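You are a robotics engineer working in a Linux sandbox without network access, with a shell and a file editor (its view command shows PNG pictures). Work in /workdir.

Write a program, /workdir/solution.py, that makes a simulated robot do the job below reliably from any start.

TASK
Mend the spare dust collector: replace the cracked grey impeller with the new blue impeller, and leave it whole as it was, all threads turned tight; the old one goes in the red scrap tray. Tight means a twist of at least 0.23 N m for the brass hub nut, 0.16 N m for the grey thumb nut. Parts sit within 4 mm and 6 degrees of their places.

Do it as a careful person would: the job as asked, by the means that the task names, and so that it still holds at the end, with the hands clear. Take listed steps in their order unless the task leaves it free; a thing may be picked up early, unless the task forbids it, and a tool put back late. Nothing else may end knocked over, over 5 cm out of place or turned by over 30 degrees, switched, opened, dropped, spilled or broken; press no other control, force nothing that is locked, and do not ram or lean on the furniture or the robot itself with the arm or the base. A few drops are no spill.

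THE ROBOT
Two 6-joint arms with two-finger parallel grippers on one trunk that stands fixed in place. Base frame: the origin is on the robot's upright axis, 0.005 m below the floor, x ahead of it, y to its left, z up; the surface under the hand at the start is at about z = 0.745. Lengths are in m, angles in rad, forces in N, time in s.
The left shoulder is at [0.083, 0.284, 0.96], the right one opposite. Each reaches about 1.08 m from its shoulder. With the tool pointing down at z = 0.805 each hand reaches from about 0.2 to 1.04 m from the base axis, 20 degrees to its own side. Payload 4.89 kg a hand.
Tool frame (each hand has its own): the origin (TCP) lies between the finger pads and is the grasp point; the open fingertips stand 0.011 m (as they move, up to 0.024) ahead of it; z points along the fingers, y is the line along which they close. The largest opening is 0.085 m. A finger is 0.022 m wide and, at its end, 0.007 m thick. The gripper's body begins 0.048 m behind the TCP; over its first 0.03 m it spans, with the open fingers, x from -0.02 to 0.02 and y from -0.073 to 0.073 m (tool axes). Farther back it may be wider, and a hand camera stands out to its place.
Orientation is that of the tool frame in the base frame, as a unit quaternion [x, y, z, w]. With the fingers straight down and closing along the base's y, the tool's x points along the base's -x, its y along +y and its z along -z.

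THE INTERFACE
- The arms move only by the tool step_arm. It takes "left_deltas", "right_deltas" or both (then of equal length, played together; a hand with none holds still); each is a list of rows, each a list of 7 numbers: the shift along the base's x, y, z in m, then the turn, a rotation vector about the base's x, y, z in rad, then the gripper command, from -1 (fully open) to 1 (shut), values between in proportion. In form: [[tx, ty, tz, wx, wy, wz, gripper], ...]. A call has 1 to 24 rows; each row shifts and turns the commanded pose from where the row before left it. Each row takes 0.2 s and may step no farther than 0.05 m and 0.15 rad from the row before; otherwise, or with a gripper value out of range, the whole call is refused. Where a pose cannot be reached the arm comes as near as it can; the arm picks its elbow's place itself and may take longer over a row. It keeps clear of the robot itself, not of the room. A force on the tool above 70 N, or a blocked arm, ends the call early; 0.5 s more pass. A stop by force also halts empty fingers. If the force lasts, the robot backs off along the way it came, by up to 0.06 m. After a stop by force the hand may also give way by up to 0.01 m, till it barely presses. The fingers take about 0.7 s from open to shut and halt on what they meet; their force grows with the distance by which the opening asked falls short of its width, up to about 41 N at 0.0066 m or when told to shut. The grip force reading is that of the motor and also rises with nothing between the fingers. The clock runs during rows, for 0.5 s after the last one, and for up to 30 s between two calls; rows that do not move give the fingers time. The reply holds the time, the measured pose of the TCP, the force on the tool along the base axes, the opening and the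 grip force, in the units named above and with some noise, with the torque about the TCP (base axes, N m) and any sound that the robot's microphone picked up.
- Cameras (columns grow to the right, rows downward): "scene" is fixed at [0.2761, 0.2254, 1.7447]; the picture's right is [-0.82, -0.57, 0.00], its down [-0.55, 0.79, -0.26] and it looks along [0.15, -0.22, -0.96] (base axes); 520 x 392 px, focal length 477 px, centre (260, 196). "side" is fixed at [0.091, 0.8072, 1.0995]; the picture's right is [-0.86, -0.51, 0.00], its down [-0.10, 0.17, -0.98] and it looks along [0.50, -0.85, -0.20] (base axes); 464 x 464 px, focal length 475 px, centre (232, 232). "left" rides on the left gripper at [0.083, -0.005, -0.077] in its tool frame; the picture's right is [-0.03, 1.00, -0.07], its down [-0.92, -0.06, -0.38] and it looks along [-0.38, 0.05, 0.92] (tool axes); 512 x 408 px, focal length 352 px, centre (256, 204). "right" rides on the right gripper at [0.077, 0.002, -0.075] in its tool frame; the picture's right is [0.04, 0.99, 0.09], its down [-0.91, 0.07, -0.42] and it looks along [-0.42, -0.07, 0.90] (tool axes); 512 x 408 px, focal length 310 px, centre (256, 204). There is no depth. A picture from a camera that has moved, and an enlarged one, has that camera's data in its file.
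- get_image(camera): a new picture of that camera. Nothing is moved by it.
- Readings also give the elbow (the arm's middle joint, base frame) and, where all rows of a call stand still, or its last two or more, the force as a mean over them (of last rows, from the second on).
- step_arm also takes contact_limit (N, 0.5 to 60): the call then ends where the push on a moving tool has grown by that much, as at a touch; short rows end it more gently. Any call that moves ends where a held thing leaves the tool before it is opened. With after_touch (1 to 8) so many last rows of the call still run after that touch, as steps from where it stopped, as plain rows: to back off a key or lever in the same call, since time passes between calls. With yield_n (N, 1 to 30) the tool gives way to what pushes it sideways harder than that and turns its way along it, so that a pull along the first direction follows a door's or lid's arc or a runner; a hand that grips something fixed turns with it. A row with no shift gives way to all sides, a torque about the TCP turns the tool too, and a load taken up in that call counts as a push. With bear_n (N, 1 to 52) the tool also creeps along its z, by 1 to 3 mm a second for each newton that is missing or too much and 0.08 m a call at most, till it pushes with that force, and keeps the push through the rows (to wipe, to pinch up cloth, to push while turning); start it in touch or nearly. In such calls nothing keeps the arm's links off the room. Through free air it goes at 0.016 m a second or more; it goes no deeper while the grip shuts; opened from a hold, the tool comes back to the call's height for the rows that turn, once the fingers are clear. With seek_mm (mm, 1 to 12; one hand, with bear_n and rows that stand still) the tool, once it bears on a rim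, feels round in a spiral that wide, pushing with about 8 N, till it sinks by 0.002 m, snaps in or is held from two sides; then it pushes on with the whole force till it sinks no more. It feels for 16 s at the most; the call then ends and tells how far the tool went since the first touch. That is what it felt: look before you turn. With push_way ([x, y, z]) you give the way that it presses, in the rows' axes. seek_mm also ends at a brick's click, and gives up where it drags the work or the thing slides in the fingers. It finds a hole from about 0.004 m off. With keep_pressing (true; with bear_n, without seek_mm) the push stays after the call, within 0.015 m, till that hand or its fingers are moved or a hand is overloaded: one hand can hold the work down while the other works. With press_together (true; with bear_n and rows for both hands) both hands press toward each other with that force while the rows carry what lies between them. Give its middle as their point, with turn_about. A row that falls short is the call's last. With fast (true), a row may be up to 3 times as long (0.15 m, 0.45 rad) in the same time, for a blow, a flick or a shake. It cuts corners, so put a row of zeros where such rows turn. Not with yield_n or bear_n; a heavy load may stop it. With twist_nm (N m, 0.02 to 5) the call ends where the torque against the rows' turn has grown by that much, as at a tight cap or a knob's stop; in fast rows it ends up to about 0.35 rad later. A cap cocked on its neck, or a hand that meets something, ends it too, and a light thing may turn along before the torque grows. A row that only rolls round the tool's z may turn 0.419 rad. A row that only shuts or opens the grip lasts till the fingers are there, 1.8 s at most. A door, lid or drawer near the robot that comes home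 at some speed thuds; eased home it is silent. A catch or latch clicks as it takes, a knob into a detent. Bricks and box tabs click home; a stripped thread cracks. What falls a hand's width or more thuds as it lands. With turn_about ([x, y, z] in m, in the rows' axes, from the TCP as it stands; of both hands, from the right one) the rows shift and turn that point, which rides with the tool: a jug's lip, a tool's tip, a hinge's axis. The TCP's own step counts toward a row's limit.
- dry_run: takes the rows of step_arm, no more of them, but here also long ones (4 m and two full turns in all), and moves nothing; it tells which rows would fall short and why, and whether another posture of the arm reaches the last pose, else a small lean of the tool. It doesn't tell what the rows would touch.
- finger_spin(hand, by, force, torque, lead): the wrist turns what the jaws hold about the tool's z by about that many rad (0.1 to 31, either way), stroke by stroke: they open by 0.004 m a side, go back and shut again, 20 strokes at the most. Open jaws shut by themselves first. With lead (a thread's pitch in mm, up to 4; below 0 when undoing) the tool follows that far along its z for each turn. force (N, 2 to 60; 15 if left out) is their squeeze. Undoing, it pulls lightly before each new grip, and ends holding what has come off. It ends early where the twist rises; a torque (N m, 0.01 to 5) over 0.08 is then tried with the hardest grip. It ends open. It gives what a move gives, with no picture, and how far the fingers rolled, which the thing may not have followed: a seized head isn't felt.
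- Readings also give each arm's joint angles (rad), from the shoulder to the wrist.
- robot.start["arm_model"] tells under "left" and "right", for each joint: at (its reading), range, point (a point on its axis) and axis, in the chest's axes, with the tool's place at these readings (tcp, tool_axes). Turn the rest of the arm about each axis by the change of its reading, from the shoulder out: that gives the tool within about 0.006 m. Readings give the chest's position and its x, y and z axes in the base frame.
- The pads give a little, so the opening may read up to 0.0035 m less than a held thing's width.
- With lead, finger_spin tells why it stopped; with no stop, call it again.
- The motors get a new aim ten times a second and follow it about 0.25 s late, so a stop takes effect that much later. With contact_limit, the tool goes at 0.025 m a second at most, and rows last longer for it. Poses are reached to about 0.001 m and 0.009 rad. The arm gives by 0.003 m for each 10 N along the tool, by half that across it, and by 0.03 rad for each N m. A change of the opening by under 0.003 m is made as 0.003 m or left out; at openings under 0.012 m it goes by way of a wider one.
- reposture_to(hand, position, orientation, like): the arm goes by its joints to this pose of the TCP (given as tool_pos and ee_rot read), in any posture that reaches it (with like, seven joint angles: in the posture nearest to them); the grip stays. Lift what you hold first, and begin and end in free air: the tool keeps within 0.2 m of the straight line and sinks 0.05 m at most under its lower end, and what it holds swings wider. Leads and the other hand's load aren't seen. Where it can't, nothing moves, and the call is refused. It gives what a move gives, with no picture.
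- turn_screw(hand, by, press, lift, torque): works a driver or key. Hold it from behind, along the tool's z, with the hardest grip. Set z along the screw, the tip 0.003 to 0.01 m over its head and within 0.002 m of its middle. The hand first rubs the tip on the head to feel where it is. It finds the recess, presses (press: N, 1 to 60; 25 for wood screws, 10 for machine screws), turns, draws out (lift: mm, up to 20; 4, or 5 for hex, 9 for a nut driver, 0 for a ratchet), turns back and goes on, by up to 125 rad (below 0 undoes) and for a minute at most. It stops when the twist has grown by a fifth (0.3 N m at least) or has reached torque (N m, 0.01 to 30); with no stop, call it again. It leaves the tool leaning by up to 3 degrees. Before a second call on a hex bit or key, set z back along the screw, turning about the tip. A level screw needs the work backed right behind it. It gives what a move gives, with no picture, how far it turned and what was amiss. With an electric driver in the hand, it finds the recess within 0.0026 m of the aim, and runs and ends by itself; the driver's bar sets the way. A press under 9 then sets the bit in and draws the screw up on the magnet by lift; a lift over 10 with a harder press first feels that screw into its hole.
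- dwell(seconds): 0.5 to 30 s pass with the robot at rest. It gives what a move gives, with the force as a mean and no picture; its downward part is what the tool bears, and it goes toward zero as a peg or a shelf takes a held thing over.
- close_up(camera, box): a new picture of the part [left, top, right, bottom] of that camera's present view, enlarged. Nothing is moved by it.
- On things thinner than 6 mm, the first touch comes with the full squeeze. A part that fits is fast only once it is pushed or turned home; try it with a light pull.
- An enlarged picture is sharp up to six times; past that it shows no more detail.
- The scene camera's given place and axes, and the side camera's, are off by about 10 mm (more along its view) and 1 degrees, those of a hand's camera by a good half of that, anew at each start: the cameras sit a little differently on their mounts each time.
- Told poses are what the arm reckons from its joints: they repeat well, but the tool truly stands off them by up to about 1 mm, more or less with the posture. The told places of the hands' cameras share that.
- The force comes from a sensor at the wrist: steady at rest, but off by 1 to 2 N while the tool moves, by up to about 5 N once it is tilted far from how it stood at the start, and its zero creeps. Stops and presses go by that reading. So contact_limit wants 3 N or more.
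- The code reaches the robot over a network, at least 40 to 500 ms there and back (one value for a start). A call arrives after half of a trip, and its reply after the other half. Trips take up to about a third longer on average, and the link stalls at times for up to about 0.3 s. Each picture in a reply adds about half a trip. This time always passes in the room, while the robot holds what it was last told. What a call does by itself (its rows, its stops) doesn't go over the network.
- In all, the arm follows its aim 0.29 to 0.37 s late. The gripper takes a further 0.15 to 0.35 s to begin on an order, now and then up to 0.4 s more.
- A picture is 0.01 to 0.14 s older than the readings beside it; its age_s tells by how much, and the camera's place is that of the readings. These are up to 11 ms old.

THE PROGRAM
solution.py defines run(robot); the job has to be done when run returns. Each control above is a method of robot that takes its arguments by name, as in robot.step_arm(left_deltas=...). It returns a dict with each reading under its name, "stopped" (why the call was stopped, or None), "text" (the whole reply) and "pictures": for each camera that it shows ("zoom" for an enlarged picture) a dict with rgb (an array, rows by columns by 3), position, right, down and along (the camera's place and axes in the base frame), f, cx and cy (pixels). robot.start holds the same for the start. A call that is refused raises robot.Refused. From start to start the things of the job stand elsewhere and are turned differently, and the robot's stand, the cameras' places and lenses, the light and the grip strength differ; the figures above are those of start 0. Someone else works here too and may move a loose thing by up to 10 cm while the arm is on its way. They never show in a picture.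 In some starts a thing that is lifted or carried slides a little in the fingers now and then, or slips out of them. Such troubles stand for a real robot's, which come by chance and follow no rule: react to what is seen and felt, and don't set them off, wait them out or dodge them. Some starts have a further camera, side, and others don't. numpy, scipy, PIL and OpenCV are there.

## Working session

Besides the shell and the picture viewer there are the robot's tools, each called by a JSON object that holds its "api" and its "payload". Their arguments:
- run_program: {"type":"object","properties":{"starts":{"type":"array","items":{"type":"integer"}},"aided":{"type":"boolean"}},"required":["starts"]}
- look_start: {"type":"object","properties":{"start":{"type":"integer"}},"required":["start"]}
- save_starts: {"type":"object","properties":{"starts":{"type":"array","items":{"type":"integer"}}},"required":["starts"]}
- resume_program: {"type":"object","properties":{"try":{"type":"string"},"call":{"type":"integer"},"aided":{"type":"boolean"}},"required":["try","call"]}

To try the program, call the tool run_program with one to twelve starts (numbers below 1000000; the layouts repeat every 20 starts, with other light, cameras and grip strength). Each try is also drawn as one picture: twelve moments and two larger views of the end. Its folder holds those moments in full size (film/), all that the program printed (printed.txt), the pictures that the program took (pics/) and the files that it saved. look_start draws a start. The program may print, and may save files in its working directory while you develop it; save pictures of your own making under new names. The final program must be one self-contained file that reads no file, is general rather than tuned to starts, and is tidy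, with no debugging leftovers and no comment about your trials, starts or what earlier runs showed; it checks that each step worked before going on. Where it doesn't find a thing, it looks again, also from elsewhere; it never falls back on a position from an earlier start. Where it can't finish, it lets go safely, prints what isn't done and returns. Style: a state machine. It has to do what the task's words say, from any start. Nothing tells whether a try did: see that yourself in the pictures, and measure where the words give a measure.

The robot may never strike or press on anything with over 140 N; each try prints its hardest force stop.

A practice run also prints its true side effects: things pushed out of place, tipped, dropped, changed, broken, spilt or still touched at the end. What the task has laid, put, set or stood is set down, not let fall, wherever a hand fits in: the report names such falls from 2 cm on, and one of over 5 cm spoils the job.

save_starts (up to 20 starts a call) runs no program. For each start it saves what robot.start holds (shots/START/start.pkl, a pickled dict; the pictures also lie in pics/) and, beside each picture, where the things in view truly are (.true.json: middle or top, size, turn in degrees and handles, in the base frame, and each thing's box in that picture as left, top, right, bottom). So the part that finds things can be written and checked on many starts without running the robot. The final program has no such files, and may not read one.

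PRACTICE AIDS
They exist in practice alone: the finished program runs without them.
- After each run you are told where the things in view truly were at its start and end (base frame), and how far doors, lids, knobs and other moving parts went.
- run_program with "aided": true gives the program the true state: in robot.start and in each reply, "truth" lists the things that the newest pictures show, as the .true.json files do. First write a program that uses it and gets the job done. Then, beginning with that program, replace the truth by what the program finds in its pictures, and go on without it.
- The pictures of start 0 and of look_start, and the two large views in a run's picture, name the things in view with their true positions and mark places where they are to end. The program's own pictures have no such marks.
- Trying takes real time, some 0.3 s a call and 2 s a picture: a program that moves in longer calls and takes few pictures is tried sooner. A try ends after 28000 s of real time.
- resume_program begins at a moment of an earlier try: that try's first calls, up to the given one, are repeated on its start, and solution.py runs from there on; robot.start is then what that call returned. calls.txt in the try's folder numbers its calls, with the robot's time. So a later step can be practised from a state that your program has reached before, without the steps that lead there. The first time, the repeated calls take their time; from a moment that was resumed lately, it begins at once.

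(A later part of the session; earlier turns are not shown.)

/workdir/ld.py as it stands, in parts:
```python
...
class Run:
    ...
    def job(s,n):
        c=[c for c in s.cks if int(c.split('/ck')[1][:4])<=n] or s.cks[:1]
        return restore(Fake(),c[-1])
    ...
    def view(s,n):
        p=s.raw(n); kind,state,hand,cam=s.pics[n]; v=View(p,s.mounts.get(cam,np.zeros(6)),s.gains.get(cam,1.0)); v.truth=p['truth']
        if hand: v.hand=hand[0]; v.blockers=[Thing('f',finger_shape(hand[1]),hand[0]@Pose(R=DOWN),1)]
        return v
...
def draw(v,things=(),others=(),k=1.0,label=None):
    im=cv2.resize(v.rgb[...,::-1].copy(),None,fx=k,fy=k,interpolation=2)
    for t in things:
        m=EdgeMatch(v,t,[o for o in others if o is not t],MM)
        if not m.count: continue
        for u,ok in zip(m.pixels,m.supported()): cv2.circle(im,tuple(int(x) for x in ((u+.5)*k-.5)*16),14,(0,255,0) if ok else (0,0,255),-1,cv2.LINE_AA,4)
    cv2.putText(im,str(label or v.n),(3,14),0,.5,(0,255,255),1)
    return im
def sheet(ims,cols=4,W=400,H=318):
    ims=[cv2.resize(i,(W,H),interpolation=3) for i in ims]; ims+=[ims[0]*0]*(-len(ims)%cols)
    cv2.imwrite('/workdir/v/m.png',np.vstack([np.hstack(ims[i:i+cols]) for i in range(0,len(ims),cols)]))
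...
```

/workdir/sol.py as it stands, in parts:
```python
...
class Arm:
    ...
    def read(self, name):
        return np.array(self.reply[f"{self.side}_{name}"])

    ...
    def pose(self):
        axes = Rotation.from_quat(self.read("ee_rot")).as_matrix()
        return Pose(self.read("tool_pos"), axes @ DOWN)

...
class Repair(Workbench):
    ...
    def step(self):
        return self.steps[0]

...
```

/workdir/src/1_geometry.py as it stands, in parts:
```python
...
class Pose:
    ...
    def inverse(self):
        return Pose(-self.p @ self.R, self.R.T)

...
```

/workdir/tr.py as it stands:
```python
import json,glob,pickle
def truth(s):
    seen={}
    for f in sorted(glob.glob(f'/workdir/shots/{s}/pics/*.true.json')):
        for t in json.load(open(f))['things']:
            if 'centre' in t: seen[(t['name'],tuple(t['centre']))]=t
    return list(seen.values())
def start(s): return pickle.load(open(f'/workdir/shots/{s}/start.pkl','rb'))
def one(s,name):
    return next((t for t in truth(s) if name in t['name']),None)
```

```bash
cd /workdir && sed -i 's/^INJECT = .*/INJECT = {}/' src/dev.py && cat > build.sh <<'E'
#!/bin/bash
cd /workdir
python3 - <<'P'
import glob
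open('sol.py','w').write('\n\n\n'.join(open(f).read().strip('\n') for f in sorted(glob.glob('src/[1-9]_*.py')))+'\n')
P
cp sol.py solution.py
if [ "$1" = dev ]; then cat src/dev.py >> solution.py; fi
python3 -m py_compile solution.py
E
./build.sh && cp solution.py v/solution_018.py && tail -5 solution.py
```

```text
            print("The dust collector is mended.")


def run(robot):
    Repair(robot).run()
```

{"api": "run_program", "payload": {"starts": [137,138,139,140,141,142,143,144,145,146,147,148]}}

```text
start 137: the program ran to its end; ended at 1300 s after 671 calls; force stops 0; side effects: none; picture: runs/018_start137/film.png
truly, at the start (base frame, m): spare dust collector case middle [0.476, 0.141, 0.786], turned -62.0 degrees; blue impeller middle [0.408, -0.091, 0.742], turned -137.0 degrees; fan guard middle [0.476, 0.141, 0.807], turned -62.0 degrees; pleated filter cassette middle [0.476, 0.141, 0.818], turned -62.0 degrees; padded grille middle [0.476, 0.141, 0.83], turned -62.0 degrees; grey thumb nut middle [0.44, 0.209, 0.837], turned -62.0 degrees; grey thumb nut middle [0.512, 0.073, 0.837], turned -62.0 degrees; red scrap tray top [0.665, -0.184, 0.735], turned 86.0 degrees; bag of cotton pads middle [0.505, 0.495, 0.831], turned 50.0 degrees; red scrap tray middle [0.665, -0.184, 0.745], turned -94.0 degrees; hand gel pump bottle middle [0.899, -0.208, 0.834], turned -117.0 degrees; leaflet middle [0.744, 0.19, 0.865], turned -81.0 degrees
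truly, at the end (base frame, m): spare dust collector case middle [0.476, 0.141, 0.786], turned -63.0 degrees; blue impeller middle [0.474, 0.139, 0.766], turned -135.0 degrees; fan guard middle [0.476, 0.14, 0.807], turned -62.0 degrees; pleated filter cassette middle [0.474, 0.141, 0.818], turned -62.0 degrees; padded grille middle [0.476, 0.141, 0.83], turned -62.0 degrees; grey thumb nut middle [0.44, 0.21, 0.837], turned 8.0 degrees; grey thumb nut middle [0.511, 0.073, 0.837], turned 24.0 degrees; cracked grey impeller middle [0.665, -0.185, 0.746], turned -58.0 degrees; red scrap tray top [0.665, -0.184, 0.735], turned 86.0 degrees; bag of cotton pads middle [0.505, 0.495, 0.831], turned 50.0 degrees
The dust collector is mended.

start 138: the program ran to its end; ended at 998 s after 573 calls; force stops 0; side effects: none; picture: runs/018_start138/film.png
truly, at the start (base frame, m): spare dust collector case middle [0.423, 0.149, 0.788], turned -59.0 degrees; blue impeller middle [0.382, -0.114, 0.744], turned 84.0 degrees; fan guard middle [0.423, 0.149, 0.809], turned -59.0 degrees; pleated filter cassette middle [0.423, 0.149, 0.82], turned -59.0 degrees; padded grille middle [0.423, 0.149, 0.832], turned -59.0 degrees; grey thumb nut middle [0.383, 0.214, 0.839], turned -59.0 degrees; grey thumb nut middle [0.463, 0.083, 0.839], turned -59.0 degrees; red scrap tray top [0.57, -0.147, 0.737], turned 107.0 degrees; dusting brush middle [0.565, 0.3, 0.794], turned 57.0 degrees; red scrap tray middle [0.57, -0.147, 0.748], turned -73.0 degrees; leaflet middle [0.81, 0.162, 0.875], turned -82.0 degrees
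truly, at the end (base frame, m): spare dust collector case middle [0.423, 0.149, 0.788], turned -59.0 degrees; blue impeller middle [0.424, 0.151, 0.768], turned 85.0 degrees; fan guard middle [0.629, 0.47, 0.74], turned -59.0 degrees; pleated filter cassette middle [0.588, 0.052, 0.742], turned -58.0 degrees; padded grille middle [0.42, 0.399, 0.754], turned -58.0 degrees; brass hub nut middle [0.423, 0.149, 0.785], turned 3.0 degrees; grey thumb nut middle [0.329, 0.009, 0.74], turned -15.0 degrees; grey thumb nut middle [0.309, 0.07, 0.74], turned -5.0 degrees; cracked grey impeller middle [0.573, -0.15, 0.748], turned -56.0 degrees; red scrap tray top [0.57, -0.147, 0.737], turned 107.0 degrees
Giving up: too many tries to fit the hub nut
Not done: fit the hub nut
Not done: fit the fan guard
Not done: fit the filter
Not done: fit the grille
Not done: fit the second thumb nut
Not done: fit the first thumb nut
Not done: scrap the cracked impeller

start 139: the program ran to its end; ended at 1493 s after 765 calls; force stops 0; side effects: none; picture: runs/018_start139/film.png
truly, at the start (base frame, m): spare dust collector case middle [0.466, 0.298, 0.801], turned -93.0 degrees; blue impeller middle [0.328, -0.006, 0.757], turned 37.0 degrees; fan guard middle [0.466, 0.298, 0.822], turned -93.0 degrees; pleated filter cassette middle [0.466, 0.298, 0.833], turned -93.0 degrees; padded grille middle [0.466, 0.298, 0.845], turned -93.0 degrees; grey thumb nut middle [0.47, 0.376, 0.852], turned -93.0 degrees; grey thumb nut middle [0.461, 0.221, 0.852], turned -93.0 degrees; red scrap tray top [0.531, -0.086, 0.75], turned 100.0 degrees; red scrap tray middle [0.531, -0.086, 0.76], turned -80.0 degrees; leaflet middle [0.729, 0.342, 0.888], turned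 -86.0 degrees
truly, at the end (base frame, m): spare dust collector case middle [0.462, 0.299, 0.801], turned -93.0 degrees; blue impeller middle [0.464, 0.302, 0.78], turned 51.0 degrees; fan guard middle [0.463, 0.299, 0.822], turned -93.0 degrees; pleated filter cassette middle [0.462, 0.299, 0.833], turned -93.0 degrees; padded grille middle [0.462, 0.299, 0.845], turned -93.0 degrees; grey thumb nut middle [0.466, 0.377, 0.852], turned -144.0 degrees; grey thumb nut middle [0.458, 0.222, 0.852], turned -112.0 degrees; cracked grey impeller middle [0.532, -0.088, 0.761], turned -63.0 degrees; red scrap tray top [0.531, -0.086, 0.75], turned 100.0 degrees
The dust collector is mended.

start 140: the program ran to its end; ended at 1222 s after 676 calls; force stops 0; side effects: none; picture: runs/018_start140/film.png
truly, at the start (base frame, m): spare dust collector case middle [0.53, 0.168, 0.797], turned -41.0 degrees; blue impeller middle [0.35, -0.072, 0.755], turned 127.0 degrees; fan guard middle [0.53, 0.168, 0.817], turned -41.0 degrees; pleated filter cassette middle [0.53, 0.168, 0.828], turned -41.0 degrees; padded grille middle [0.53, 0.168, 0.839], turned -41.0 degrees; grey thumb nut middle [0.475, 0.216, 0.845], turned -41.0 degrees; grey thumb nut middle [0.585, 0.12, 0.845], turned -41.0 degrees; red scrap tray top [0.491, -0.174, 0.749], turned 61.0 degrees; leaflet middle [0.79, -0.033, 0.885], turned -92.0 degrees; red scrap tray middle [0.491, -0.174, 0.761], turned -119.0 degrees
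truly, at the end (base frame, m): spare dust collector case middle [0.529, 0.169, 0.797], turned -41.0 degrees; blue impeller middle [0.529, 0.172, 0.778], turned 103.0 degrees; fan guard middle [0.529, 0.169, 0.817], turned -41.0 degrees; pleated filter cassette middle [0.529, 0.17, 0.828], turned -40.0 degrees; padded grille middle [0.529, 0.17, 0.839], turned -41.0 degrees; grey thumb nut middle [0.474, 0.217, 0.845], turned -146.0 degrees; grey thumb nut middle [0.585, 0.121, 0.845], turned -93.0 degrees; cracked grey impeller middle [0.493, -0.175, 0.76], turned -11.0 degrees; red scrap tray top [0.491, -0.174, 0.749], turned 61.0 degrees
The dust collector is mended.

start 141: the program ran to its end; ended at 1183 s after 652 calls; force stops 0; side effects: none; picture: runs/018_start141/film.png
truly, at the start (base frame, m): spare dust collector case middle [0.436, 0.116, 0.799], turned -94.0 degrees; blue impeller middle [0.46, -0.198, 0.757], turned -105.0 degrees; fan guard middle [0.436, 0.116, 0.82], turned -94.0 degrees; pleated filter cassette middle [0.436, 0.116, 0.831], turned -94.0 degrees; padded grille middle [0.436, 0.116, 0.842], turned -94.0 degrees; grey thumb nut middle [0.442, 0.191, 0.849], turned -94.0 degrees; grey thumb nut middle [0.431, 0.04, 0.849], turned -94.0 degrees; red scrap tray top [0.62, -0.216, 0.75], turned 90.0 degrees; red scrap tray middle [0.62, -0.216, 0.762], turned -90.0 degrees; leaflet middle [0.752, 0.139, 0.883], turned -74.0 degrees; polish remover bottle middle [0.855, -0.193, 0.814], turned 66.0 degrees; bag of cotton pads middle [0.922, 0.463, 0.846], turned -98.0 degrees
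truly, at the end (base frame, m): spare dust collector case middle [0.435, 0.115, 0.799], turned -94.0 degrees; blue impeller middle [0.435, 0.112, 0.78], turned -95.0 degrees; fan guard middle [0.436, 0.115, 0.82], turned -94.0 degrees; pleated filter cassette middle [0.435, 0.114, 0.831], turned -94.0 degrees; padded grille middle [0.435, 0.115, 0.842], turned -94.0 degrees; grey thumb nut middle [0.441, 0.19, 0.849], turned -27.0 degrees; grey thumb nut middle [0.43, 0.04, 0.849], turned 8.0 degrees; cracked grey impeller middle [0.621, -0.22, 0.761], turned -73.0 degrees; red scrap tray top [0.62, -0.216, 0.75], turned 90.0 degrees
The dust collector is mended.

start 142: the program ran to its end; ended at 1484 s after 756 calls; force stops 0; side effects: none; picture: runs/018_start142/film.png
truly, at the start (base frame, m): spare dust collector case middle [0.518, 0.125, 0.785], turned -99.0 degrees; blue impeller middle [0.493, -0.042, 0.743], turned 65.0 degrees; fan guard middle [0.518, 0.125, 0.805], turned -99.0 degrees; pleated filter cassette middle [0.518, 0.125, 0.816], turned -99.0 degrees; padded grille middle [0.518, 0.125, 0.827], turned -99.0 degrees; grey thumb nut middle [0.53, 0.198, 0.834], turned -99.0 degrees; grey thumb nut middle [0.506, 0.052, 0.834], turned -99.0 degrees; red scrap tray top [0.603, -0.236, 0.737], turned 72.0 degrees; leaflet middle [0.787, 0.178, 0.87], turned -93.0 degrees; small spray bottle middle [0.663, 0.571, 0.845], turned -168.0 degrees; red scrap tray middle [0.603, -0.236, 0.747], turned -108.0 degrees
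truly, at the end (base frame, m): spare dust collector case middle [0.515, 0.125, 0.785], turned -101.0 degrees; blue impeller middle [0.518, 0.128, 0.766], turned 43.0 degrees; fan guard middle [0.515, 0.125, 0.805], turned -101.0 degrees; pleated filter cassette middle [0.515, 0.126, 0.816], turned -101.0 degrees; padded grille middle [0.515, 0.125, 0.827], turned -101.0 degrees; grey thumb nut middle [0.529, 0.198, 0.834], turned 10.0 degrees; grey thumb nut middle [0.501, 0.053, 0.834], turned 14.0 degrees; cracked grey impeller middle [0.604, -0.238, 0.747], turned -72.0 degrees; red scrap tray top [0.603, -0.236, 0.737], turned 72.0 degrees
Setback: the fan guard slipped out of the fingers
The dust collector is mended.

start 143: the program ran to its end; ended at 1351 s after 686 calls; force stops 0; side effects: none; picture: runs/018_start143/film.png
truly, at the start (base frame, m): spare dust collector case middle [0.477, 0.14, 0.79], turned -131.0 degrees; blue impeller middle [0.367, -0.085, 0.748], turned -42.0 degrees; fan guard middle [0.477, 0.14, 0.81], turned -131.0 degrees; pleated filter cassette middle [0.477, 0.14, 0.821], turned -131.0 degrees; padded grille middle [0.477, 0.14, 0.832], turned -131.0 degrees; grey thumb nut middle [0.525, 0.196, 0.838], turned -131.0 degrees; grey thumb nut middle [0.429, 0.085, 0.838], turned -131.0 degrees; red scrap tray top [0.54, -0.189, 0.742], turned 94.0 degrees; bag of cotton pads middle [0.566, 0.427, 0.838], turned 168.0 degrees; red scrap tray middle [0.54, -0.189, 0.754], turned -86.0 degrees; dusting brush middle [0.799, 0.404, 0.798], turned -46.0 degrees; leaflet middle [0.759, 0.069, 0.874], turned -89.0 degrees; polish remover bottle middle [0.477, -0.474, 0.806], turned -23.0 degrees
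truly, at the end (base frame, m): spare dust collector case middle [0.475, 0.142, 0.79], turned -132.0 degrees; blue impeller middle [0.475, 0.139, 0.771], turned -60.0 degrees; fan guard middle [0.474, 0.141, 0.81], turned -132.0 degrees; pleated filter cassette middle [0.475, 0.14, 0.82], turned -132.0 degrees; padded grille middle [0.475, 0.14, 0.832], turned -132.0 degrees; grey thumb nut middle [0.523, 0.197, 0.838], turned -142.0 degrees; grey thumb nut middle [0.426, 0.087, 0.838], turned -128.0 degrees; cracked grey impeller middle [0.54, -0.19, 0.752], turned -140.0 degrees; red scrap tray top [0.54, -0.189, 0.742], turned 94.0 degrees; polish remover bottle middle [0.477, -0.474, 0.806], turned -23.0 degrees
The dust collector is mended.

start 144: the program ran to its end; ended at 1392 s after 728 calls; force stops 0; side effects: none; picture: runs/018_start144/film.png
truly, at the start (base frame, m): spare dust collector case middle [0.561, 0.111, 0.784], turned -45.0 degrees; blue impeller middle [0.438, -0.217, 0.741], turned -104.0 degrees; fan guard middle [0.561, 0.111, 0.805], turned -45.0 degrees; pleated filter cassette middle [0.561, 0.111, 0.816], turned -45.0 degrees; padded grille middle [0.561, 0.111, 0.827], turned -45.0 degrees; grey thumb nut middle [0.508, 0.165, 0.834], turned -45.0 degrees; grey thumb nut middle [0.614, 0.057, 0.834], turned -45.0 degrees; red scrap tray top [0.618, -0.194, 0.735], turned 96.0 degrees; red scrap tray middle [0.618, -0.194, 0.746], turned -84.0 degrees; leaflet middle [0.88, -0.05, 0.871], turned -82.0 degrees; small spray bottle middle [0.728, -0.425, 0.843], turned 178.0 degrees
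truly, at the end (base frame, m): spare dust collector case middle [0.56, 0.114, 0.784], turned -54.0 degrees; blue impeller middle [0.559, 0.112, 0.764], turned -126.0 degrees; fan guard middle [0.561, 0.115, 0.804], turned -54.0 degrees; pleated filter cassette middle [0.561, 0.115, 0.816], turned -54.0 degrees; padded grille middle [0.561, 0.115, 0.827], turned -54.0 degrees; grey thumb nut middle [0.516, 0.175, 0.834], turned 5.0 degrees; grey thumb nut middle [0.605, 0.053, 0.834], turned 54.0 degrees; cracked grey impeller middle [0.62, -0.196, 0.745], turned -66.0 degrees; red scrap tray top [0.618, -0.194, 0.735], turned 96.0 degrees
Setback: the second thumb nut is no longer where it was
The dust collector is mended.

start 145: the program ran to its end; ended at 1276 s after 681 calls; force stops 0; side effects: none; picture: runs/018_start145/film.png
truly, at the start (base frame, m): spare dust collector case middle [0.437, 0.123, 0.786], turned -66.0 degrees; blue impeller middle [0.347, -0.1, 0.742], turned 5.0 degrees; fan guard middle [0.437, 0.123, 0.806], turned -66.0 degrees; pleated filter cassette middle [0.437, 0.123, 0.818], turned -66.0 degrees; padded grille middle [0.437, 0.123, 0.829], turned -66.0 degrees; grey thumb nut middle [0.406, 0.193, 0.837], turned -66.0 degrees; grey thumb nut middle [0.468, 0.052, 0.837], turned -66.0 degrees; red scrap tray top [0.497, -0.24, 0.735], turned 91.0 degrees; hand gel pump bottle middle [0.472, 0.473, 0.833], turned -1.0 degrees; leaflet middle [0.699, 0.132, 0.874], turned -88.0 degrees; red scrap tray middle [0.497, -0.24, 0.747], turned -89.0 degrees; dusting brush middle [0.744, -0.308, 0.791], turned -13.0 degrees
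truly, at the end (base frame, m): spare dust collector case middle [0.438, 0.125, 0.786], turned -69.0 degrees; blue impeller middle [0.441, 0.125, 0.765], turned 2.0 degrees; fan guard middle [0.438, 0.125, 0.806], turned -69.0 degrees; pleated filter cassette middle [0.439, 0.126, 0.818], turned -69.0 degrees; padded grille middle [0.439, 0.125, 0.829], turned -69.0 degrees; grey thumb nut middle [0.41, 0.197, 0.837], turned -114.0 degrees; grey thumb nut middle [0.466, 0.053, 0.837], turned -89.0 degrees; cracked grey impeller middle [0.496, -0.243, 0.746], turned -53.0 degrees; red scrap tray top [0.497, -0.24, 0.735], turned 91.0 degrees; hand gel pump bottle middle [0.472, 0.473, 0.833], turned -1.0 degrees
Setback: the fingers did not close on the first thumb nut
The dust collector is mended.

start 146: the program ran to its end; ended at 1266 s after 742 calls; force stops 0; side effects: none; picture: runs/018_start146/film.png
truly, at the start (base frame, m): spare dust collector case middle [0.498, 0.276, 0.786], turned -70.0 degrees; blue impeller middle [0.533, 0.042, 0.744], turned 143.0 degrees; fan guard middle [0.498, 0.276, 0.806], turned -70.0 degrees; pleated filter cassette middle [0.498, 0.276, 0.817], turned -70.0 degrees; padded grille middle [0.498, 0.276, 0.828], turned -70.0 degrees; grey thumb nut middle [0.472, 0.346, 0.835], turned -70.0 degrees; grey thumb nut middle [0.523, 0.206, 0.835], turned -70.0 degrees; red scrap tray top [0.544, -0.192, 0.737], turned 94.0 degrees; red scrap tray middle [0.544, -0.192, 0.748], turned -86.0 degrees; leaflet middle [0.834, 0.1, 0.86], turned -86.0 degrees
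truly, at the end (base frame, m): spare dust collector case middle [0.497, 0.277, 0.786], turned -70.0 degrees; blue impeller middle [0.495, 0.278, 0.766], turned 146.0 degrees; fan guard middle [0.498, 0.277, 0.806], turned -70.0 degrees; pleated filter cassette middle [0.498, 0.277, 0.817], turned -69.0 degrees; padded grille middle [0.498, 0.277, 0.828], turned -70.0 degrees; grey thumb nut middle [0.471, 0.347, 0.835], turned 40.0 degrees; grey thumb nut middle [0.523, 0.207, 0.835], turned 55.0 degrees; cracked grey impeller middle [0.543, -0.195, 0.747], turned -69.0 degrees; red scrap tray top [0.544, -0.192, 0.737], turned 94.0 degrees; small spray bottle middle [0.503, -0.48, 0.845], turned 169.0 degrees
Setback: the fan guard slipped out of the fingers
The dust collector is mended.

start 147: the program ran to its end; ended at 1478 s after 775 calls; force stops 0; side effects: none; picture: runs/018_start147/film.png
truly, at the start (base frame, m): spare dust collector case middle [0.603, 0.147, 0.799], turned -125.0 degrees; blue impeller middle [0.486, -0.26, 0.754], turned 10.0 degrees; fan guard middle [0.603, 0.147, 0.82], turned -125.0 degrees; pleated filter cassette middle [0.603, 0.147, 0.831], turned -125.0 degrees; padded grille middle [0.603, 0.147, 0.843], turned -125.0 degrees; grey thumb nut middle [0.648, 0.21, 0.85], turned -125.0 degrees; grey thumb nut middle [0.559, 0.083, 0.85], turned -125.0 degrees; red scrap tray top [0.669, -0.241, 0.748], turned 80.0 degrees; red scrap tray middle [0.669, -0.241, 0.759], turned -100.0 degrees; leaflet middle [0.883, -0.035, 0.884], turned -89.0 degrees
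truly, at the end (base frame, m): spare dust collector case middle [0.604, 0.148, 0.799], turned -125.0 degrees; blue impeller middle [0.606, 0.149, 0.778], turned 19.0 degrees; fan guard middle [0.604, 0.148, 0.82], turned -124.0 degrees; pleated filter cassette middle [0.604, 0.148, 0.831], turned -125.0 degrees; padded grille middle [0.605, 0.148, 0.843], turned -125.0 degrees; grey thumb nut middle [0.648, 0.212, 0.85], turned 110.0 degrees; grey thumb nut middle [0.559, 0.084, 0.85], turned 120.0 degrees; cracked grey impeller middle [0.667, -0.244, 0.759], turned -136.0 degrees; red scrap tray top [0.669, -0.241, 0.748], turned 80.0 degrees
Setback: the blue impeller is no longer where it was
The dust collector is mended.

start 148: the program ran to its end; ended at 1380 s after 747 calls; force stops 0; side effects: none; picture: runs/018_start148/film.png
truly, at the start (base frame, m): spare dust collector case middle [0.474, 0.152, 0.793], turned -87.0 degrees; blue impeller middle [0.5, -0.027, 0.75], turned 104.0 degrees; fan guard middle [0.474, 0.152, 0.814], turned -87.0 degrees; pleated filter cassette middle [0.474, 0.152, 0.825], turned -87.0 degrees; padded grille middle [0.474, 0.152, 0.837], turned -87.0 degrees; grey thumb nut middle [0.471, 0.229, 0.844], turned -87.0 degrees; grey thumb nut middle [0.478, 0.076, 0.844], turned -87.0 degrees; red scrap tray top [0.481, -0.298, 0.743], turned 112.0 degrees; small spray bottle middle [0.553, 0.43, 0.851], turned -94.0 degrees; leaflet middle [0.787, -0.084, 0.872], turned -84.0 degrees; hand gel pump bottle middle [0.698, 0.293, 0.841], turned -117.0 degrees; red scrap tray middle [0.481, -0.298, 0.753], turned -68.0 degrees
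truly, at the end (base frame, m): spare dust collector case middle [0.472, 0.152, 0.793], turned -90.0 degrees; blue impeller middle [0.474, 0.155, 0.773], turned 54.0 degrees; fan guard middle [0.472, 0.152, 0.814], turned -89.0 degrees; pleated filter cassette middle [0.471, 0.152, 0.825], turned -89.0 degrees; padded grille middle [0.472, 0.152, 0.837], turned -90.0 degrees; grey thumb nut middle [0.471, 0.229, 0.844], turned 121.0 degrees; grey thumb nut middle [0.472, 0.076, 0.844], turned 146.0 degrees; cracked grey impeller middle [0.478, -0.301, 0.754], turned -123.0 degrees; red scrap tray top [0.481, -0.298, 0.743], turned 112.0 degrees
Setback: the grille slipped out of the fingers
The dust collector is mended.
```

```bash
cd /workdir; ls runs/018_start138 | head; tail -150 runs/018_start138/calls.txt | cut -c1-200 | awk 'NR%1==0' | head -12
```

```text
calls.txt
film
film.png
pics
printed.txt
solution.py
424 822.9 s step_arm
425 824.8 s step_arm
426 827.0 s step_arm
427 829.8 s step_arm
428 831.2 s step_arm
429 832.2 s step_arm
430 833.2 s step_arm
431 834.6 s step_arm
432 835.6 s step_arm
433 837.2 s step_arm
434 838.2 s step_arm
435 839.2 s step_arm
```

```bash
cd /workdir && ./build.sh dev && awk '{print $2}' runs/018_start138/calls.txt | tail -152 | awk 'NR>1{printf "%.1f ", $1-p} {p=$1}'; echo; grep -h TIGHT runs/01[567]_start*/log.txt | grep False | cut -c1-120 | head -20
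```

```text
1.0 0.9 1.9 2.2 2.8 1.4 1.0 1.0 1.4 1.0 1.6 1.0 1.0 1.0 1.1 1.0 1.0 1.0 0.9 1.0 1.0 1.0 1.0 1.1 1.0 1.0 1.0 1.2 1.1 1.0 1.8 2.3 1.4 1.4 1.0 0.9 1.4 1.0 1.4 0.9 1.0 1.0 1.0 1.0 1.0 1.0 1.0 1.2 1.0 1.0 1.0 1.0 1.0 1.0 1.0 1.1 1.0 1.0 1.0 1.8 1.4 1.5 1.0 1.0 1.4 1.0 1.6 1.0 1.0 0.9 1.0 1.0 1.0 1.1 1.2 1.0 1.0 1.0 1.0 1.0 0.9 1.0 1.0 1.0 1.2 1.0 1.0 1.8 1.4 1.4 1.0 1.0 1.4 1.0 1.5 1.0 1.0 1.0 1.0 1.0 1.0 1.0 1.0 1.0 1.0 1.0 1.0 1.0 1.0 1.0 1.0 0.9 1.0 1.0 1.0 2.0 1.4 1.6 1.0 1.0 1.3 1.0 1.4 1.0 1.0 1.0 1.0 1.0 1.0 1.2 1.0 1.0 1.0 1.0 1.0 1.0 1.0 1.0 1.0 1.0 1.0 1.0 1.8 2.3 1.4 1.6 1.0 1.0 1.2 2.2 4.6 
TIGHT second thumb nut False 8 9 5 9 7 8 8 12 12 9 12 12 12 15 18 15 17 24
TIGHT second thumb nut False 10 7 8 9 12 9 11 13 14 14 16 16 21 22 21 22 24 25
TIGHT hub nut False 20 18 22 26 33 36 30 26 19 16 15 20 23 31 22 24 17 27
TIGHT hub nut False 20 26 26 21 20 20 26 36 31 30 25 16 15 22 26 33 28 24
TIGHT hub nut False 14 15 14 18 24 28 28 24 18 13 11 14 20 19 23 20 19 11
TIGHT hub nut False 11 20 20 16 17 13 22 26 30 28 22 20 13 10 12 22 23 23
TIGHT hub nut False 10 17 19 17 16 17 18 25 30 31 17 19 14 12 17 24 22 21
```

{"api": "run_program", "payload": {"starts": [138,144], "aided": true}}

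```text
start 138: the program ran to its end; ended at 1424 s after 810 calls; force stops 0; side effects: none; picture: runs/019_start138/film.png
truly, at the start (base frame, m): spare dust collector case middle [0.423, 0.149, 0.788], turned -59.0 degrees; blue impeller middle [0.382, -0.114, 0.744], turned 84.0 degrees; fan guard middle [0.423, 0.149, 0.809], turned -59.0 degrees; pleated filter cassette middle [0.423, 0.149, 0.82], turned -59.0 degrees; padded grille middle [0.423, 0.149, 0.832], turned -59.0 degrees; grey thumb nut middle [0.383, 0.214, 0.839], turned -59.0 degrees; grey thumb nut middle [0.463, 0.083, 0.839], turned -59.0 degrees; red scrap tray top [0.57, -0.147, 0.737], turned 107.0 degrees; dusting brush middle [0.565, 0.3, 0.794], turned 57.0 degrees; red scrap tray middle [0.57, -0.147, 0.748], turned -73.0 degrees; leaflet middle [0.81, 0.162, 0.875], turned -82.0 degrees
truly, at the end (base frame, m): spare dust collector case middle [0.423, 0.149, 0.788], turned -59.0 degrees; blue impeller middle [0.423, 0.152, 0.768], turned 85.0 degrees; fan guard middle [0.423, 0.151, 0.809], turned -59.0 degrees; pleated filter cassette middle [0.423, 0.15, 0.82], turned -59.0 degrees; padded grille middle [0.423, 0.15, 0.832], turned -59.0 degrees; grey thumb nut middle [0.383, 0.215, 0.839], turned 15.0 degrees; grey thumb nut middle [0.463, 0.084, 0.839], turned 50.0 degrees; cracked grey impeller middle [0.572, -0.15, 0.748], turned -56.0 degrees; red scrap tray top [0.57, -0.147, 0.737], turned 107.0 degrees
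The dust collector is mended.

start 144: the program ran to its end; ended at 1475 s after 763 calls; force stops 0; side effects: none; picture: runs/019_start144/film.png
truly, at the start (base frame, m): spare dust collector case middle [0.561, 0.111, 0.784], turned -45.0 degrees; blue impeller middle [0.438, -0.217, 0.741], turned -104.0 degrees; fan guard middle [0.561, 0.111, 0.805], turned -45.0 degrees; pleated filter cassette middle [0.561, 0.111, 0.816], turned -45.0 degrees; padded grille middle [0.561, 0.111, 0.827], turned -45.0 degrees; grey thumb nut middle [0.508, 0.165, 0.834], turned -45.0 degrees; grey thumb nut middle [0.614, 0.057, 0.834], turned -45.0 degrees; red scrap tray top [0.618, -0.194, 0.735], turned 96.0 degrees; red scrap tray middle [0.618, -0.194, 0.746], turned -84.0 degrees; leaflet middle [0.88, -0.05, 0.871], turned -82.0 degrees; small spray bottle middle [0.728, -0.425, 0.843], turned 178.0 degrees
truly, at the end (base frame, m): spare dust collector case middle [0.561, 0.115, 0.784], turned -51.0 degrees; blue impeller middle [0.559, 0.113, 0.764], turned -123.0 degrees; fan guard middle [0.562, 0.115, 0.804], turned -51.0 degrees; pleated filter cassette middle [0.561, 0.116, 0.816], turned -50.0 degrees; padded grille middle [0.562, 0.115, 0.827], turned -51.0 degrees; grey thumb nut middle [0.513, 0.173, 0.834], turned -5.0 degrees; grey thumb nut middle [0.609, 0.057, 0.834], turned 85.0 degrees; cracked grey impeller middle [0.618, -0.196, 0.745], turned -66.0 degrees; red scrap tray top [0.618, -0.194, 0.735], turned 96.0 degrees
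The dust collector is mended.
```

```bash
cd /workdir && ./build.sh; grep TIGHT runs/019_start*/log.txt | cut -c6-140; grep -H "TIGHT hub" runs/01[4567]_start*/log.txt | cut -c6-140 | sed 's/.log.txt:TIGHT hub nut//' | grep -A1 False | head -20
```

```text
019_start138/log.txt:TIGHT hub nut False 12 12 12 16 20 26 27 23 20 14 10 10 13 24 27 20 16 14
019_start138/log.txt:TIGHT hub nut False 13 10 6 11 19 21 18 17 11 19 22 21 28 26 18 14 10 18
019_start138/log.txt:TIGHT hub nut True 18 12 8 5 12 20 20 20 11 14 20 26 30 31 24 23 13 14
019_start138/log.txt:TIGHT second thumb nut True 15 18 17 18 12 13 18 22 20 21 27 21 19 17 15 17 26 21
019_start138/log.txt:TIGHT first thumb nut False 15 14 23 19 28 16 19 14 7 11 14 18 25 13 14 21 27 24
019_start138/log.txt:TIGHT first thumb nut True 14 10 12 18 24 26 19 11 22 26 27 25 20
019_start144/log.txt:TIGHT hub nut True 4 38 21 6 26 59 77 86
019_start144/log.txt:TIGHT second thumb nut True 22 30 31 39 38
019_start144/log.txt:TIGHT first thumb nut True 9 2 28 0 18 46 27 57 65
017_start126 False 20 18 22 26 33 36 30 26 19 16 15 20 23 31 22 24 17 27
017_start126 False 20 26 26 21 20 20 26 36 31 30 25 16 15 22 26 33 28 24
017_start126 True 19 24 22 21 14 20 25 38 36 30 23 17 7 17 25 33 32 24
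--
017_start130 False 14 15 14 18 24 28 28 24 18 13 11 14 20 19 23 20 19 11
017_start130 False 11 20 20 16 17 13 22 26 30 28 22 20 13 10 12 22 23 23
017_start130 False 10 17 19 17 16 17 18 25 30 31 17 19 14 12 17 24 22 21
017_start130 True 8 20 13 17 18 16 18 27 28 31 27 22 16 12 18 17 31 28
```

```bash
cd /workdir && grep -n "STATE tighten" runs/019_start138/log.txt | head -3; awk '/STATE tighten/{c++} c==1' runs/019_start138/log.txt | head -34 | sed -E "s/ step l / /; s/, /,/g; s/ +/ /g" | cut -c1-150
```

```text
565:STATE tighten fit hub nut t=793 call=403 cpu=46
596:STATE tighten fit hub nut t=828 call=431 cpu=46
627:STATE tighten fit hub nut t=859 call=459 cpu=46
STATE tighten fit hub nut t=793 call=403 cpu=46
 #404 794 n1 d[0.0,0.0,0.0] w0.00 [0.4236,0.1485,0.8072] y-88.9 t0.5 F [-0.2,0.3,0.5] T [-0.06,-0.01,-0.01] g 0.034 0.0 
 #405 796 n4 d[0.0,0.0,-0.6] w1.50 [0.4238,0.1486,0.8072] y-2.7 t0.4 F [-0.5,0.3,0.2] T [-0.06,-0.06,-0.03] g 0.034 0.0 
 #406 798 n1 d[0.0,0.0,0.0] w0.00 [0.4239,0.1487,0.8073] y-3.0 t0.6 F [-0.6,1.1,2.0] T [0.06,-0.05,0.05] g 0.0235 34.6 
 #407 799 n1 d[0.0,0.0,-5.0] w0.00 [0.4239,0.1487,0.8073] y-3.0 t0.6 F [-3.4,2.0,14.2] T [-0.02,0.03,-0.04] g 0.0235 34.5 
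 #408 800 n1 d[0.0,0.0,-0.1] w-0.06 [0.424,0.1489,0.8067] y-5.8 t0.6 F [-3.1,2.1,14.7] T [-0.08,0.04,0.12] g 0.0235 34.1 
 #409 801 n1 d[0.0,0.0,-0.1] w-0.06 [0.4241,0.1488,0.8062] y-9.5 t0.5 F [0.2,2.3,12.9] T [-0.02,0.05,0.12] g 0.0235 35.0 
 #410 802 n1 d[0.0,0.0,-0.1] w-0.06 [0.4242,0.1485,0.8056] y-13.1 t0.6 F [-2.2,1.5,10.2] T [0.0,0.01,0.12] g 0.0235 34.9 
 #411 803 n1 d[0.0,0.0,-0.1] w-0.06 [0.424,0.1484,0.8053] y-16.3 t0.5 F [0.4,1.9,10.1] T [0.05,-0.02,0.16] g 0.0232 34.7 
 #412 804 n1 d[0.0,0.0,-0.1] w-0.06 [0.4242,0.1484,0.8051] y-19.7 t0.5 F [0.0,2.2,10.7] T [-0.02,0.01,0.2] g 0.0232 35.1 
 #413 805 n1 d[0.0,0.0,-0.1] w-0.06 [0.4241,0.1484,0.8049] y-22.7 t0.4 F [-0.1,2.1,10.3] T [0.03,-0.04,0.26] g 0.0232 34.8 
 #414 806 n1 d[0.0,0.0,-0.1] w-0.06 [0.4243,0.1484,0.8046] y-26.5 t0.5 F [-2.3,1.4,10.2] T [-0.04,0.07,0.27] g 0.0232 35.0 
 #415 807 n1 d[0.0,0.0,-0.1] w-0.06 [0.424,0.1483,0.8044] y-29.9 t0.4 F [-0.2,2.6,10.1] T [-0.05,-0.03,0.23] g 0.0235 34.7 
 #416 808 n1 d[0.0,0.0,-0.1] w-0.06 [0.4238,0.1483,0.8042] y-33.2 t0.2 F [0.6,2.3,7.6] T [-0.01,-0.06,0.2] g 0.0235 34.9 
 #417 809 n1 d[0.0,0.0,-0.1] w-0.06 [0.4241,0.1481,0.8039] y-36.8 t0.4 F [1.2,2.1,7.5] T [-0.08,-0.02,0.14] g 0.0235 34.6 
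 #418 810 n1 d[0.0,0.0,-0.1] w-0.06 [0.4239,0.1482,0.8037] y-40.6 t0.5 F [-2.0,1.1,8.6] T [-0.02,0.0,0.1] g 0.0235 35.0 
 #419 811 n1 d[0.0,0.0,-0.1] w-0.06 [0.424,0.148,0.8035] y-43.9 t0.5 F [-0.6,-2.0,8.0] T [-0.07,-0.01,0.1] g 0.0232 35.0 
 #420 812 n1 d[0.0,0.0,-0.1] w-0.06 [0.4238,0.1482,0.8033] y-47.2 t0.5 F [-0.8,-2.1,7.1] T [0.02,-0.02,0.13] g 0.0232 35.1 
 #421 813 n1 d[0.0,0.0,-0.1] w-0.06 [0.4238,0.1481,0.8033] y-50.6 t0.3 F [-1.7,1.3,7.5] T [0.0,-0.07,0.24] g 0.0232 35.0 
 #422 814 n1 d[0.0,0.0,-0.1] w-0.06 [0.4237,0.148,0.8032] y-53.9 t0.2 F [-2.5,1.1,8.2] T [0.13,-0.09,0.27] g 0.0235 34.4 
 #423 815 n1 d[0.0,0.0,-0.1] w-0.06 [0.4236,0.1482,0.8032] y-57.4 t0.3 F [-2.0,1.0,8.1] T [0.16,-0.19,0.2] g 0.0235 35.3 
 #424 816 n1 d[0.0,0.0,-0.1] w-0.06 [0.4235,0.1482,0.8032] y-60.8 t0.2 F [-2.0,1.8,8.6] T [-0.01,-0.01,0.16] g 0.0235 34.8 
 #425 817 n1 d[0.0,0.0,-0.1] w-0.06 [0.4235,0.1484,0.8033] y-64.5 t0.4 F [-2.1,0.6,8.1] T [0.11,-0.15,0.14] g 0.0235 34.7 
 #426 819 n1 d[0.0,0.0,4.5] w0.00 [0.4235,0.1484,0.8033] y-64.8 t0.5 F [0.0,-0.3,0.2] T [0.1,-0.19,-0.01] g 0.0232 34.5 
 #427 821 n1 d[0.0,0.0,0.0] w0.00 [0.4234,0.1484,0.8042] y-64.8 t0.5 F [0.3,0.2,0.4] T [-0.03,0.05,0.0] g 0.034 0.0 
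TIGHT hub nut False 12 12 12 16 20 26 27 23 20 14 10 10 13 24 27 20 16 14
STATE screw_down fit hub nut t=821 call=427 cpu=46
 #428 824 n10 d[0.0,0.0,2.3] w3.69 [0.4235,0.1486,0.8061] y146.8 t0.3 F [-0.1,0.5,-0.2] T [-0.09,-0.03,-0.03] g 0.034 0.0 
 #429 826 n1 d[0.0,0.0,0.0] w0.00 [0.4234,0.1485,0.8061] y146.9 t0.3 F [-0.7,0.4,0.9] T [-0.13,0.07,0.12] g 0.0235 35.0 
 #430 827 n1 d[0.0,0.0,-2.0] w0.00 [0.4234,0.1485,0.8061] y146.9 t0.3 F [-1.4,1.4,5.8] T [-0.16,0.1,0.07] g 0.0235 34.9 
 #431 828 n24 d[0.0,0.0,-0.5] w-2.96 {'twist_nm': 0.1} [0.4234,0.1485,0.8059] y146.3 t0.3 F [-0.1,0.0,0.1] T [-0.02,-0.03,-0.24] g 0.0235 34.9 stopped
```

```bash
cd /workdir && python3 - <<'E'
import glob,re
for f in sorted(glob.glob('runs/01[45679]_start*/log.txt')):
    L=open(f).read().split('\n')
    for i,l in enumerate(L):
        if l.startswith('TIGHT hub'):
            g=[x for x in L[i-6:i] if 'w-0.06' in x][-1].split(' g ')[1].split()[:2]
            print(f[14:-8].rjust(3),g[1][:2],l[13:].replace(' True',''),end=' || ' if len(l)<50 else '\n')
E
```

```text
 85 61  34 44 47 45 39 ||  88 53  21 33 40 37 39 45 ||  90 65  13 28 36 44 52 56 ||  91 66  24 25 25 25 34 42 48 47 ||  92 74  28 28 45 56 64 ||  93 54  13 13 41 51 61 61 ||  94 49  20 23 36 40 43 47 ||  96 47  30 33 45 44 37 ||  97 56  27 21 27 46 51 70 ||  98 48  30 35 13 57 46 71 ||  99 44  15 9 30 47 56 67 || 100 55  4 11 20 48 56 61 61 || 101 87  2 25 32 41 42 40 59 || 102 46  6 13 15 20 24 21 23 16 17 18 30 33 34 27 21
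103 81  22 17 24 37 54 62 || 104 55  14 7 28 32 62 51 || 106 47  20 28 31 34 37 28 || 107 67  22 28 28 45 47 39 || 108 47  19 28 39 36 31 25 || 109 94  5 28 28 42 47 47 || 111 44  30 39 38 38 43 || 115 34  26 28 40 44 38 || 110 35  28 22 28 28 35 34 40 36 37 || 112 66  26 32 35 28 56 55 || 113 51  20 27 26 26 35 39 45 48 || 114 50  17 23 33 34 34 39 47 || 116 84  15 17 37 51 47 64 || 117 60  20 22 26 37 44 36 33 || 118 95  21 34 45 50 40 || 119 57  22 27 30 27 21 20 20 36 37 44 35
121 61  28 38 45 36 28 || 122 85  11 25 34 44 49 55 || 123 80  6 21 22 38 46 55 68 || 125 88  22 28 45 37 45 || 126 44  False 20 18 22 26 33 36 30 26 19 16 15 20 23 31 22 24 17 27
126 44  False 20 26 26 21 20 20 26 36 31 30 25 16 15 22 26 33 28 24
126 45  19 24 22 21 14 20 25 38 36 30 23 17 7 17 25 33 32 24
128 93  22 28 33 38 48 53 || 130 38  False 14 15 14 18 24 28 28 24 18 13 11 14 20 19 23 20 19 11
130 37  False 11 20 20 16 17 13 22 26 30 28 22 20 13 10 12 22 23 23
130 37  False 10 17 19 17 16 17 18 25 30 31 17 19 14 12 17 24 22 21
130 38  8 20 13 17 18 16 18 27 28 31 27 22 16 12 18 17 31 28
131 43  17 25 31 36 32 30 || 134 97  21 17 30 20 56 61 62 || 135 88  25 30 39 49 59 || 136 86  6 21 36 48 54 56 || 138 34  False 12 12 12 16 20 26 27 23 20 14 10 10 13 24 27 20 16 14
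138 34  False 13 10 6 11 19 21 18 17 11 19 22 21 28 26 18 14 10 18
138 34  18 12 8 5 12 20 20 20 11 14 20 26 30 31 24 23 13 14
144 81  4 38 21 6 26 59 77 86 || 
```

```bash
cd /workdir; grep "T spare\|STATE \(loosen\|tighten\|screw\|unscrew\|insert\)" runs/019_start144/log.txt | sed 's/ t=.*//; s/ *T spare dust collector case//' | cut -c1-45 | tr '\n' ';' ; echo; awk '/STATE tighten/{c++} c==3' runs/019_start144/log.txt | head -17 | sed -E "s/ step l / /; s/, /,/g; s/ +/ /g" | cut -c1-150
```

```text
 [0.561, 0.111, 0.784] -45.0 0 [0.731, 0.838];STATE loosen take off first thumb nut;STATE unscrew take off first thumb nut; [0.559, 0.112, 0.784] -46.0 0 [0.731, 0.838];STATE loosen take off second thumb nut;STATE unscrew take off second thumb nut; [0.56, 0.113, 0.784] -47.0 0 [0.731, 0.838];STATE loosen take off hub nut;STATE unscrew take off hub nut;STATE insert fit blue impeller;STATE insert fit hub nut;STATE screw_down fit hub nut;STATE tighten fit hub nut; [0.558, 0.114, 0.784] -50.0 0 [0.731, 0.838];STATE insert fit fan guard; [0.561, 0.116, 0.784] -50.0 0 [0.731, 0.838];STATE insert fit fan guard; [0.561, 0.116, 0.784] -49.0 0 [0.731, 0.838];STATE insert fit filter;STATE insert fit grille; [0.562, 0.116, 0.784] -49.0 0 [0.731, 0.838];STATE insert fit second thumb nut;STATE screw_down fit second thumb nut;STATE tighten fit second thumb nut; [0.562, 0.115, 0.784] -50.0 0 [0.731, 0.838];STATE insert fit first thumb nut;STATE screw_down fit first thumb nut;STATE tighten fit first thumb nut; [0.561, 0.115, 0.784] -51.0 0 [0.731, 0.838];
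STATE tighten fit first thumb nut t=1437 call=736 cpu=42
 #737 1440 n1 d[0.0,0.0,0.0] w0.00 [0.5125,0.1737,0.8556] y-47.6 t0.6 F [0.4,-0.4,-0.6] T [0.04,0.09,0.02] g 0.034 0.1 
 #738 1441 n4 d[0.0,0.0,-0.4] w1.50 [0.5137,0.173,0.855] y38.3 t0.8 F [0.5,-0.4,-0.8] T [0.04,0.1,0.03] g 0.034 0.0 
 #739 1443 n1 d[0.0,0.0,0.0] w0.00 [0.5137,0.1736,0.8552] y38.3 t1.1 F [0.2,4.4,0.6] T [0.37,0.71,0.15] g 0.0228 82.0 
 #740 1444 n1 d[0.0,0.0,-5.0] w0.00 [0.514,0.1736,0.8552] y38.3 t1.0 F [2.4,-3.4,5.6] T [0.59,0.04,-0.1] g 0.0228 81.8 
 #741 1445 n1 d[0.0,0.0,-0.1] w-0.06 [0.514,0.1734,0.8551] y35.0 t1.1 F [2.4,1.5,7.5] T [1.02,0.32,0.09] g 0.0228 82.0 
 #742 1446 n1 d[0.0,0.0,-0.1] w-0.06 [0.5141,0.1736,0.8551] y31.8 t0.9 F [-5.9,2.2,13.8] T [-0.82,-0.43,0.02] g 0.0228 82.3 
 #743 1447 n1 d[0.0,0.0,-0.1] w-0.06 [0.514,0.1735,0.855] y28.2 t1.1 F [-5.1,8.1,16.8] T [-0.25,0.45,0.29] g 0.0228 82.0 
 #744 1448 n1 d[0.0,0.0,-0.1] w-0.06 [0.5141,0.1735,0.8548] y24.8 t0.9 F [0.9,1.5,8.0] T [-0.08,-0.26,0.0] g 0.0228 81.3 
 #745 1449 n1 d[0.0,0.0,-0.1] w-0.06 [0.5142,0.1735,0.8547] y21.6 t1.0 F [-3.1,5.4,12.2] T [-0.8,-0.11,0.18] g 0.0228 81.6 
 #746 1450 n1 d[0.0,0.0,-0.1] w-0.06 [0.5142,0.1736,0.8544] y18.4 t1.1 F [-3.7,3.4,16.0] T [0.75,0.74,0.46] g 0.0228 81.3 
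 #747 1451 n1 d[0.0,0.0,-0.1] w-0.06 [0.5142,0.1737,0.8543] y15.2 t0.9 F [-0.5,-0.4,9.0] T [0.34,-0.12,0.27] g 0.0228 81.6 
 #748 1452 n1 d[0.0,0.0,-0.1] w-0.06 [0.5143,0.1736,0.8542] y11.7 t1.0 F [-2.5,3.7,15.0] T [0.52,0.52,0.58] g 0.0228 81.9 
 #749 1453 n1 d[0.0,0.0,-0.1] w-0.06 [0.5144,0.1737,0.8541] y8.3 t0.8 F [-5.1,2.9,14.9] T [-0.15,0.25,0.65] g 0.0228 81.6 
 #750 1454 n1 d[0.0,0.0,5.8] w0.00 [0.5142,0.1732,0.854] y7.5 t0.6 F [5.3,-0.1,-1.8] T [0.64,0.4,0.35] g 0.0228 81.3 
 #751 1456 n1 d[0.0,0.0,0.0] w0.00 [0.5139,0.1731,0.8551] y7.3 t0.6 F [0.5,-0.5,-0.9] T [0.06,0.09,0.03] g 0.0343 0.0 
TIGHT first thumb nut True 9 2 28 0 18 46 27 57 65
```

```bash
cd /workdir && cat > t26.py <<'E'
from ld import *
ims=[]
for d in ['124','128','127','129','132','133','135']:
    r=Run('017_start'+d); j=r.job(99999); p=j.part
    ns=sorted(r.pics); 
    L=[l for l in r.log if l.startswith('Setback')][-8:]
    loc=j.case.pose.inverse()@p.pose
    print(d,j.step.goal,p.name,'in case frame',(loc.p*1e3).round(),'tilt %.0f'%np.degrees(p.pose.tilt),p.askew,'case yaw %.0f'%np.degrees(j.case.pose.yaw),Counter(l[13:45] for l in L))
    T=[l for l in r.log if l.startswith('      T') and p.name.split()[-2 if 'nut' in p.name else -1] in l][-1:]; print(T)
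    for n in (ns[-3],ns[-1]): ims.append(draw(r.view(n),[p],label=d+' %d'%n))
sheet(ims,4,380,300)
E
python3 t26.py
```

```text
124 fit hub nut in case frame [-110.  -37.   -0.] tilt 0 False case yaw -45 Counter({'hand met something on its way do': 8})
['      T brass hub nut [0.455, 0.162, 0.736] -20.0 0 [0.731, 0.742]']
128 fit first thumb nut in case frame [ -46. -107.   -0.] tilt 0 False case yaw -87 Counter({'fingers met something above the ': 7, 'left arm was stopped: INJECTED D': 1})
['      T grey thumb nut [0.476, 0.076, 0.844] -50.0 180 [0.838, 0.85]']
127 take off hub nut in case frame [ 38. -57.  12.] tilt 0 True case yaw -125 Counter({'fingers met something above the ': 5, 'hand met something on its way do': 2, 'left arm was stopped: INJECTED D': 1})
['      T brass hub nut [0.535, 0.149, 0.761] -126.0 180 [0.755, 0.767]']
129 take off hub nut in case frame [-42.  59.  10.] tilt 0 True case yaw -71 Counter({'hand met something on its way do': 7, 'left arm was stopped: INJECTED D': 1})
['      T brass hub nut [0.465, 0.224, 0.75] 35.0 180 [0.744, 0.756]']
132 fit hub nut in case frame [ 23. -48.  11.] tilt 0 True case yaw -90 Counter({'fingers met something above the ': 7, 'left arm was stopped: INJECTED D': 1})
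['      T brass hub nut [0.489, 0.2, 0.76] -34.0 180 [0.754, 0.765]']
133 fit hub nut in case frame [158. -55.   4.] tilt 0 False case yaw -71 Counter({'hand met something on its way do': 5, 'fingers did not close on the hub': 2, 'left arm was stopped: INJECTED D': 1})
['      T brass hub nut [0.545, -0.101, 0.757] 60.0 0 [0.751, 0.763]']
135 fit filter in case frame [-138. -156.   20.] tilt 18 True case yaw -158 Counter({'hand met something on its way do': 7, 'left arm was stopped: INJECTED D': 1})
['      T pleated filter cassette [0.833, 0.167, 0.823] -157.0 0 [0.814, 0.832]']
```

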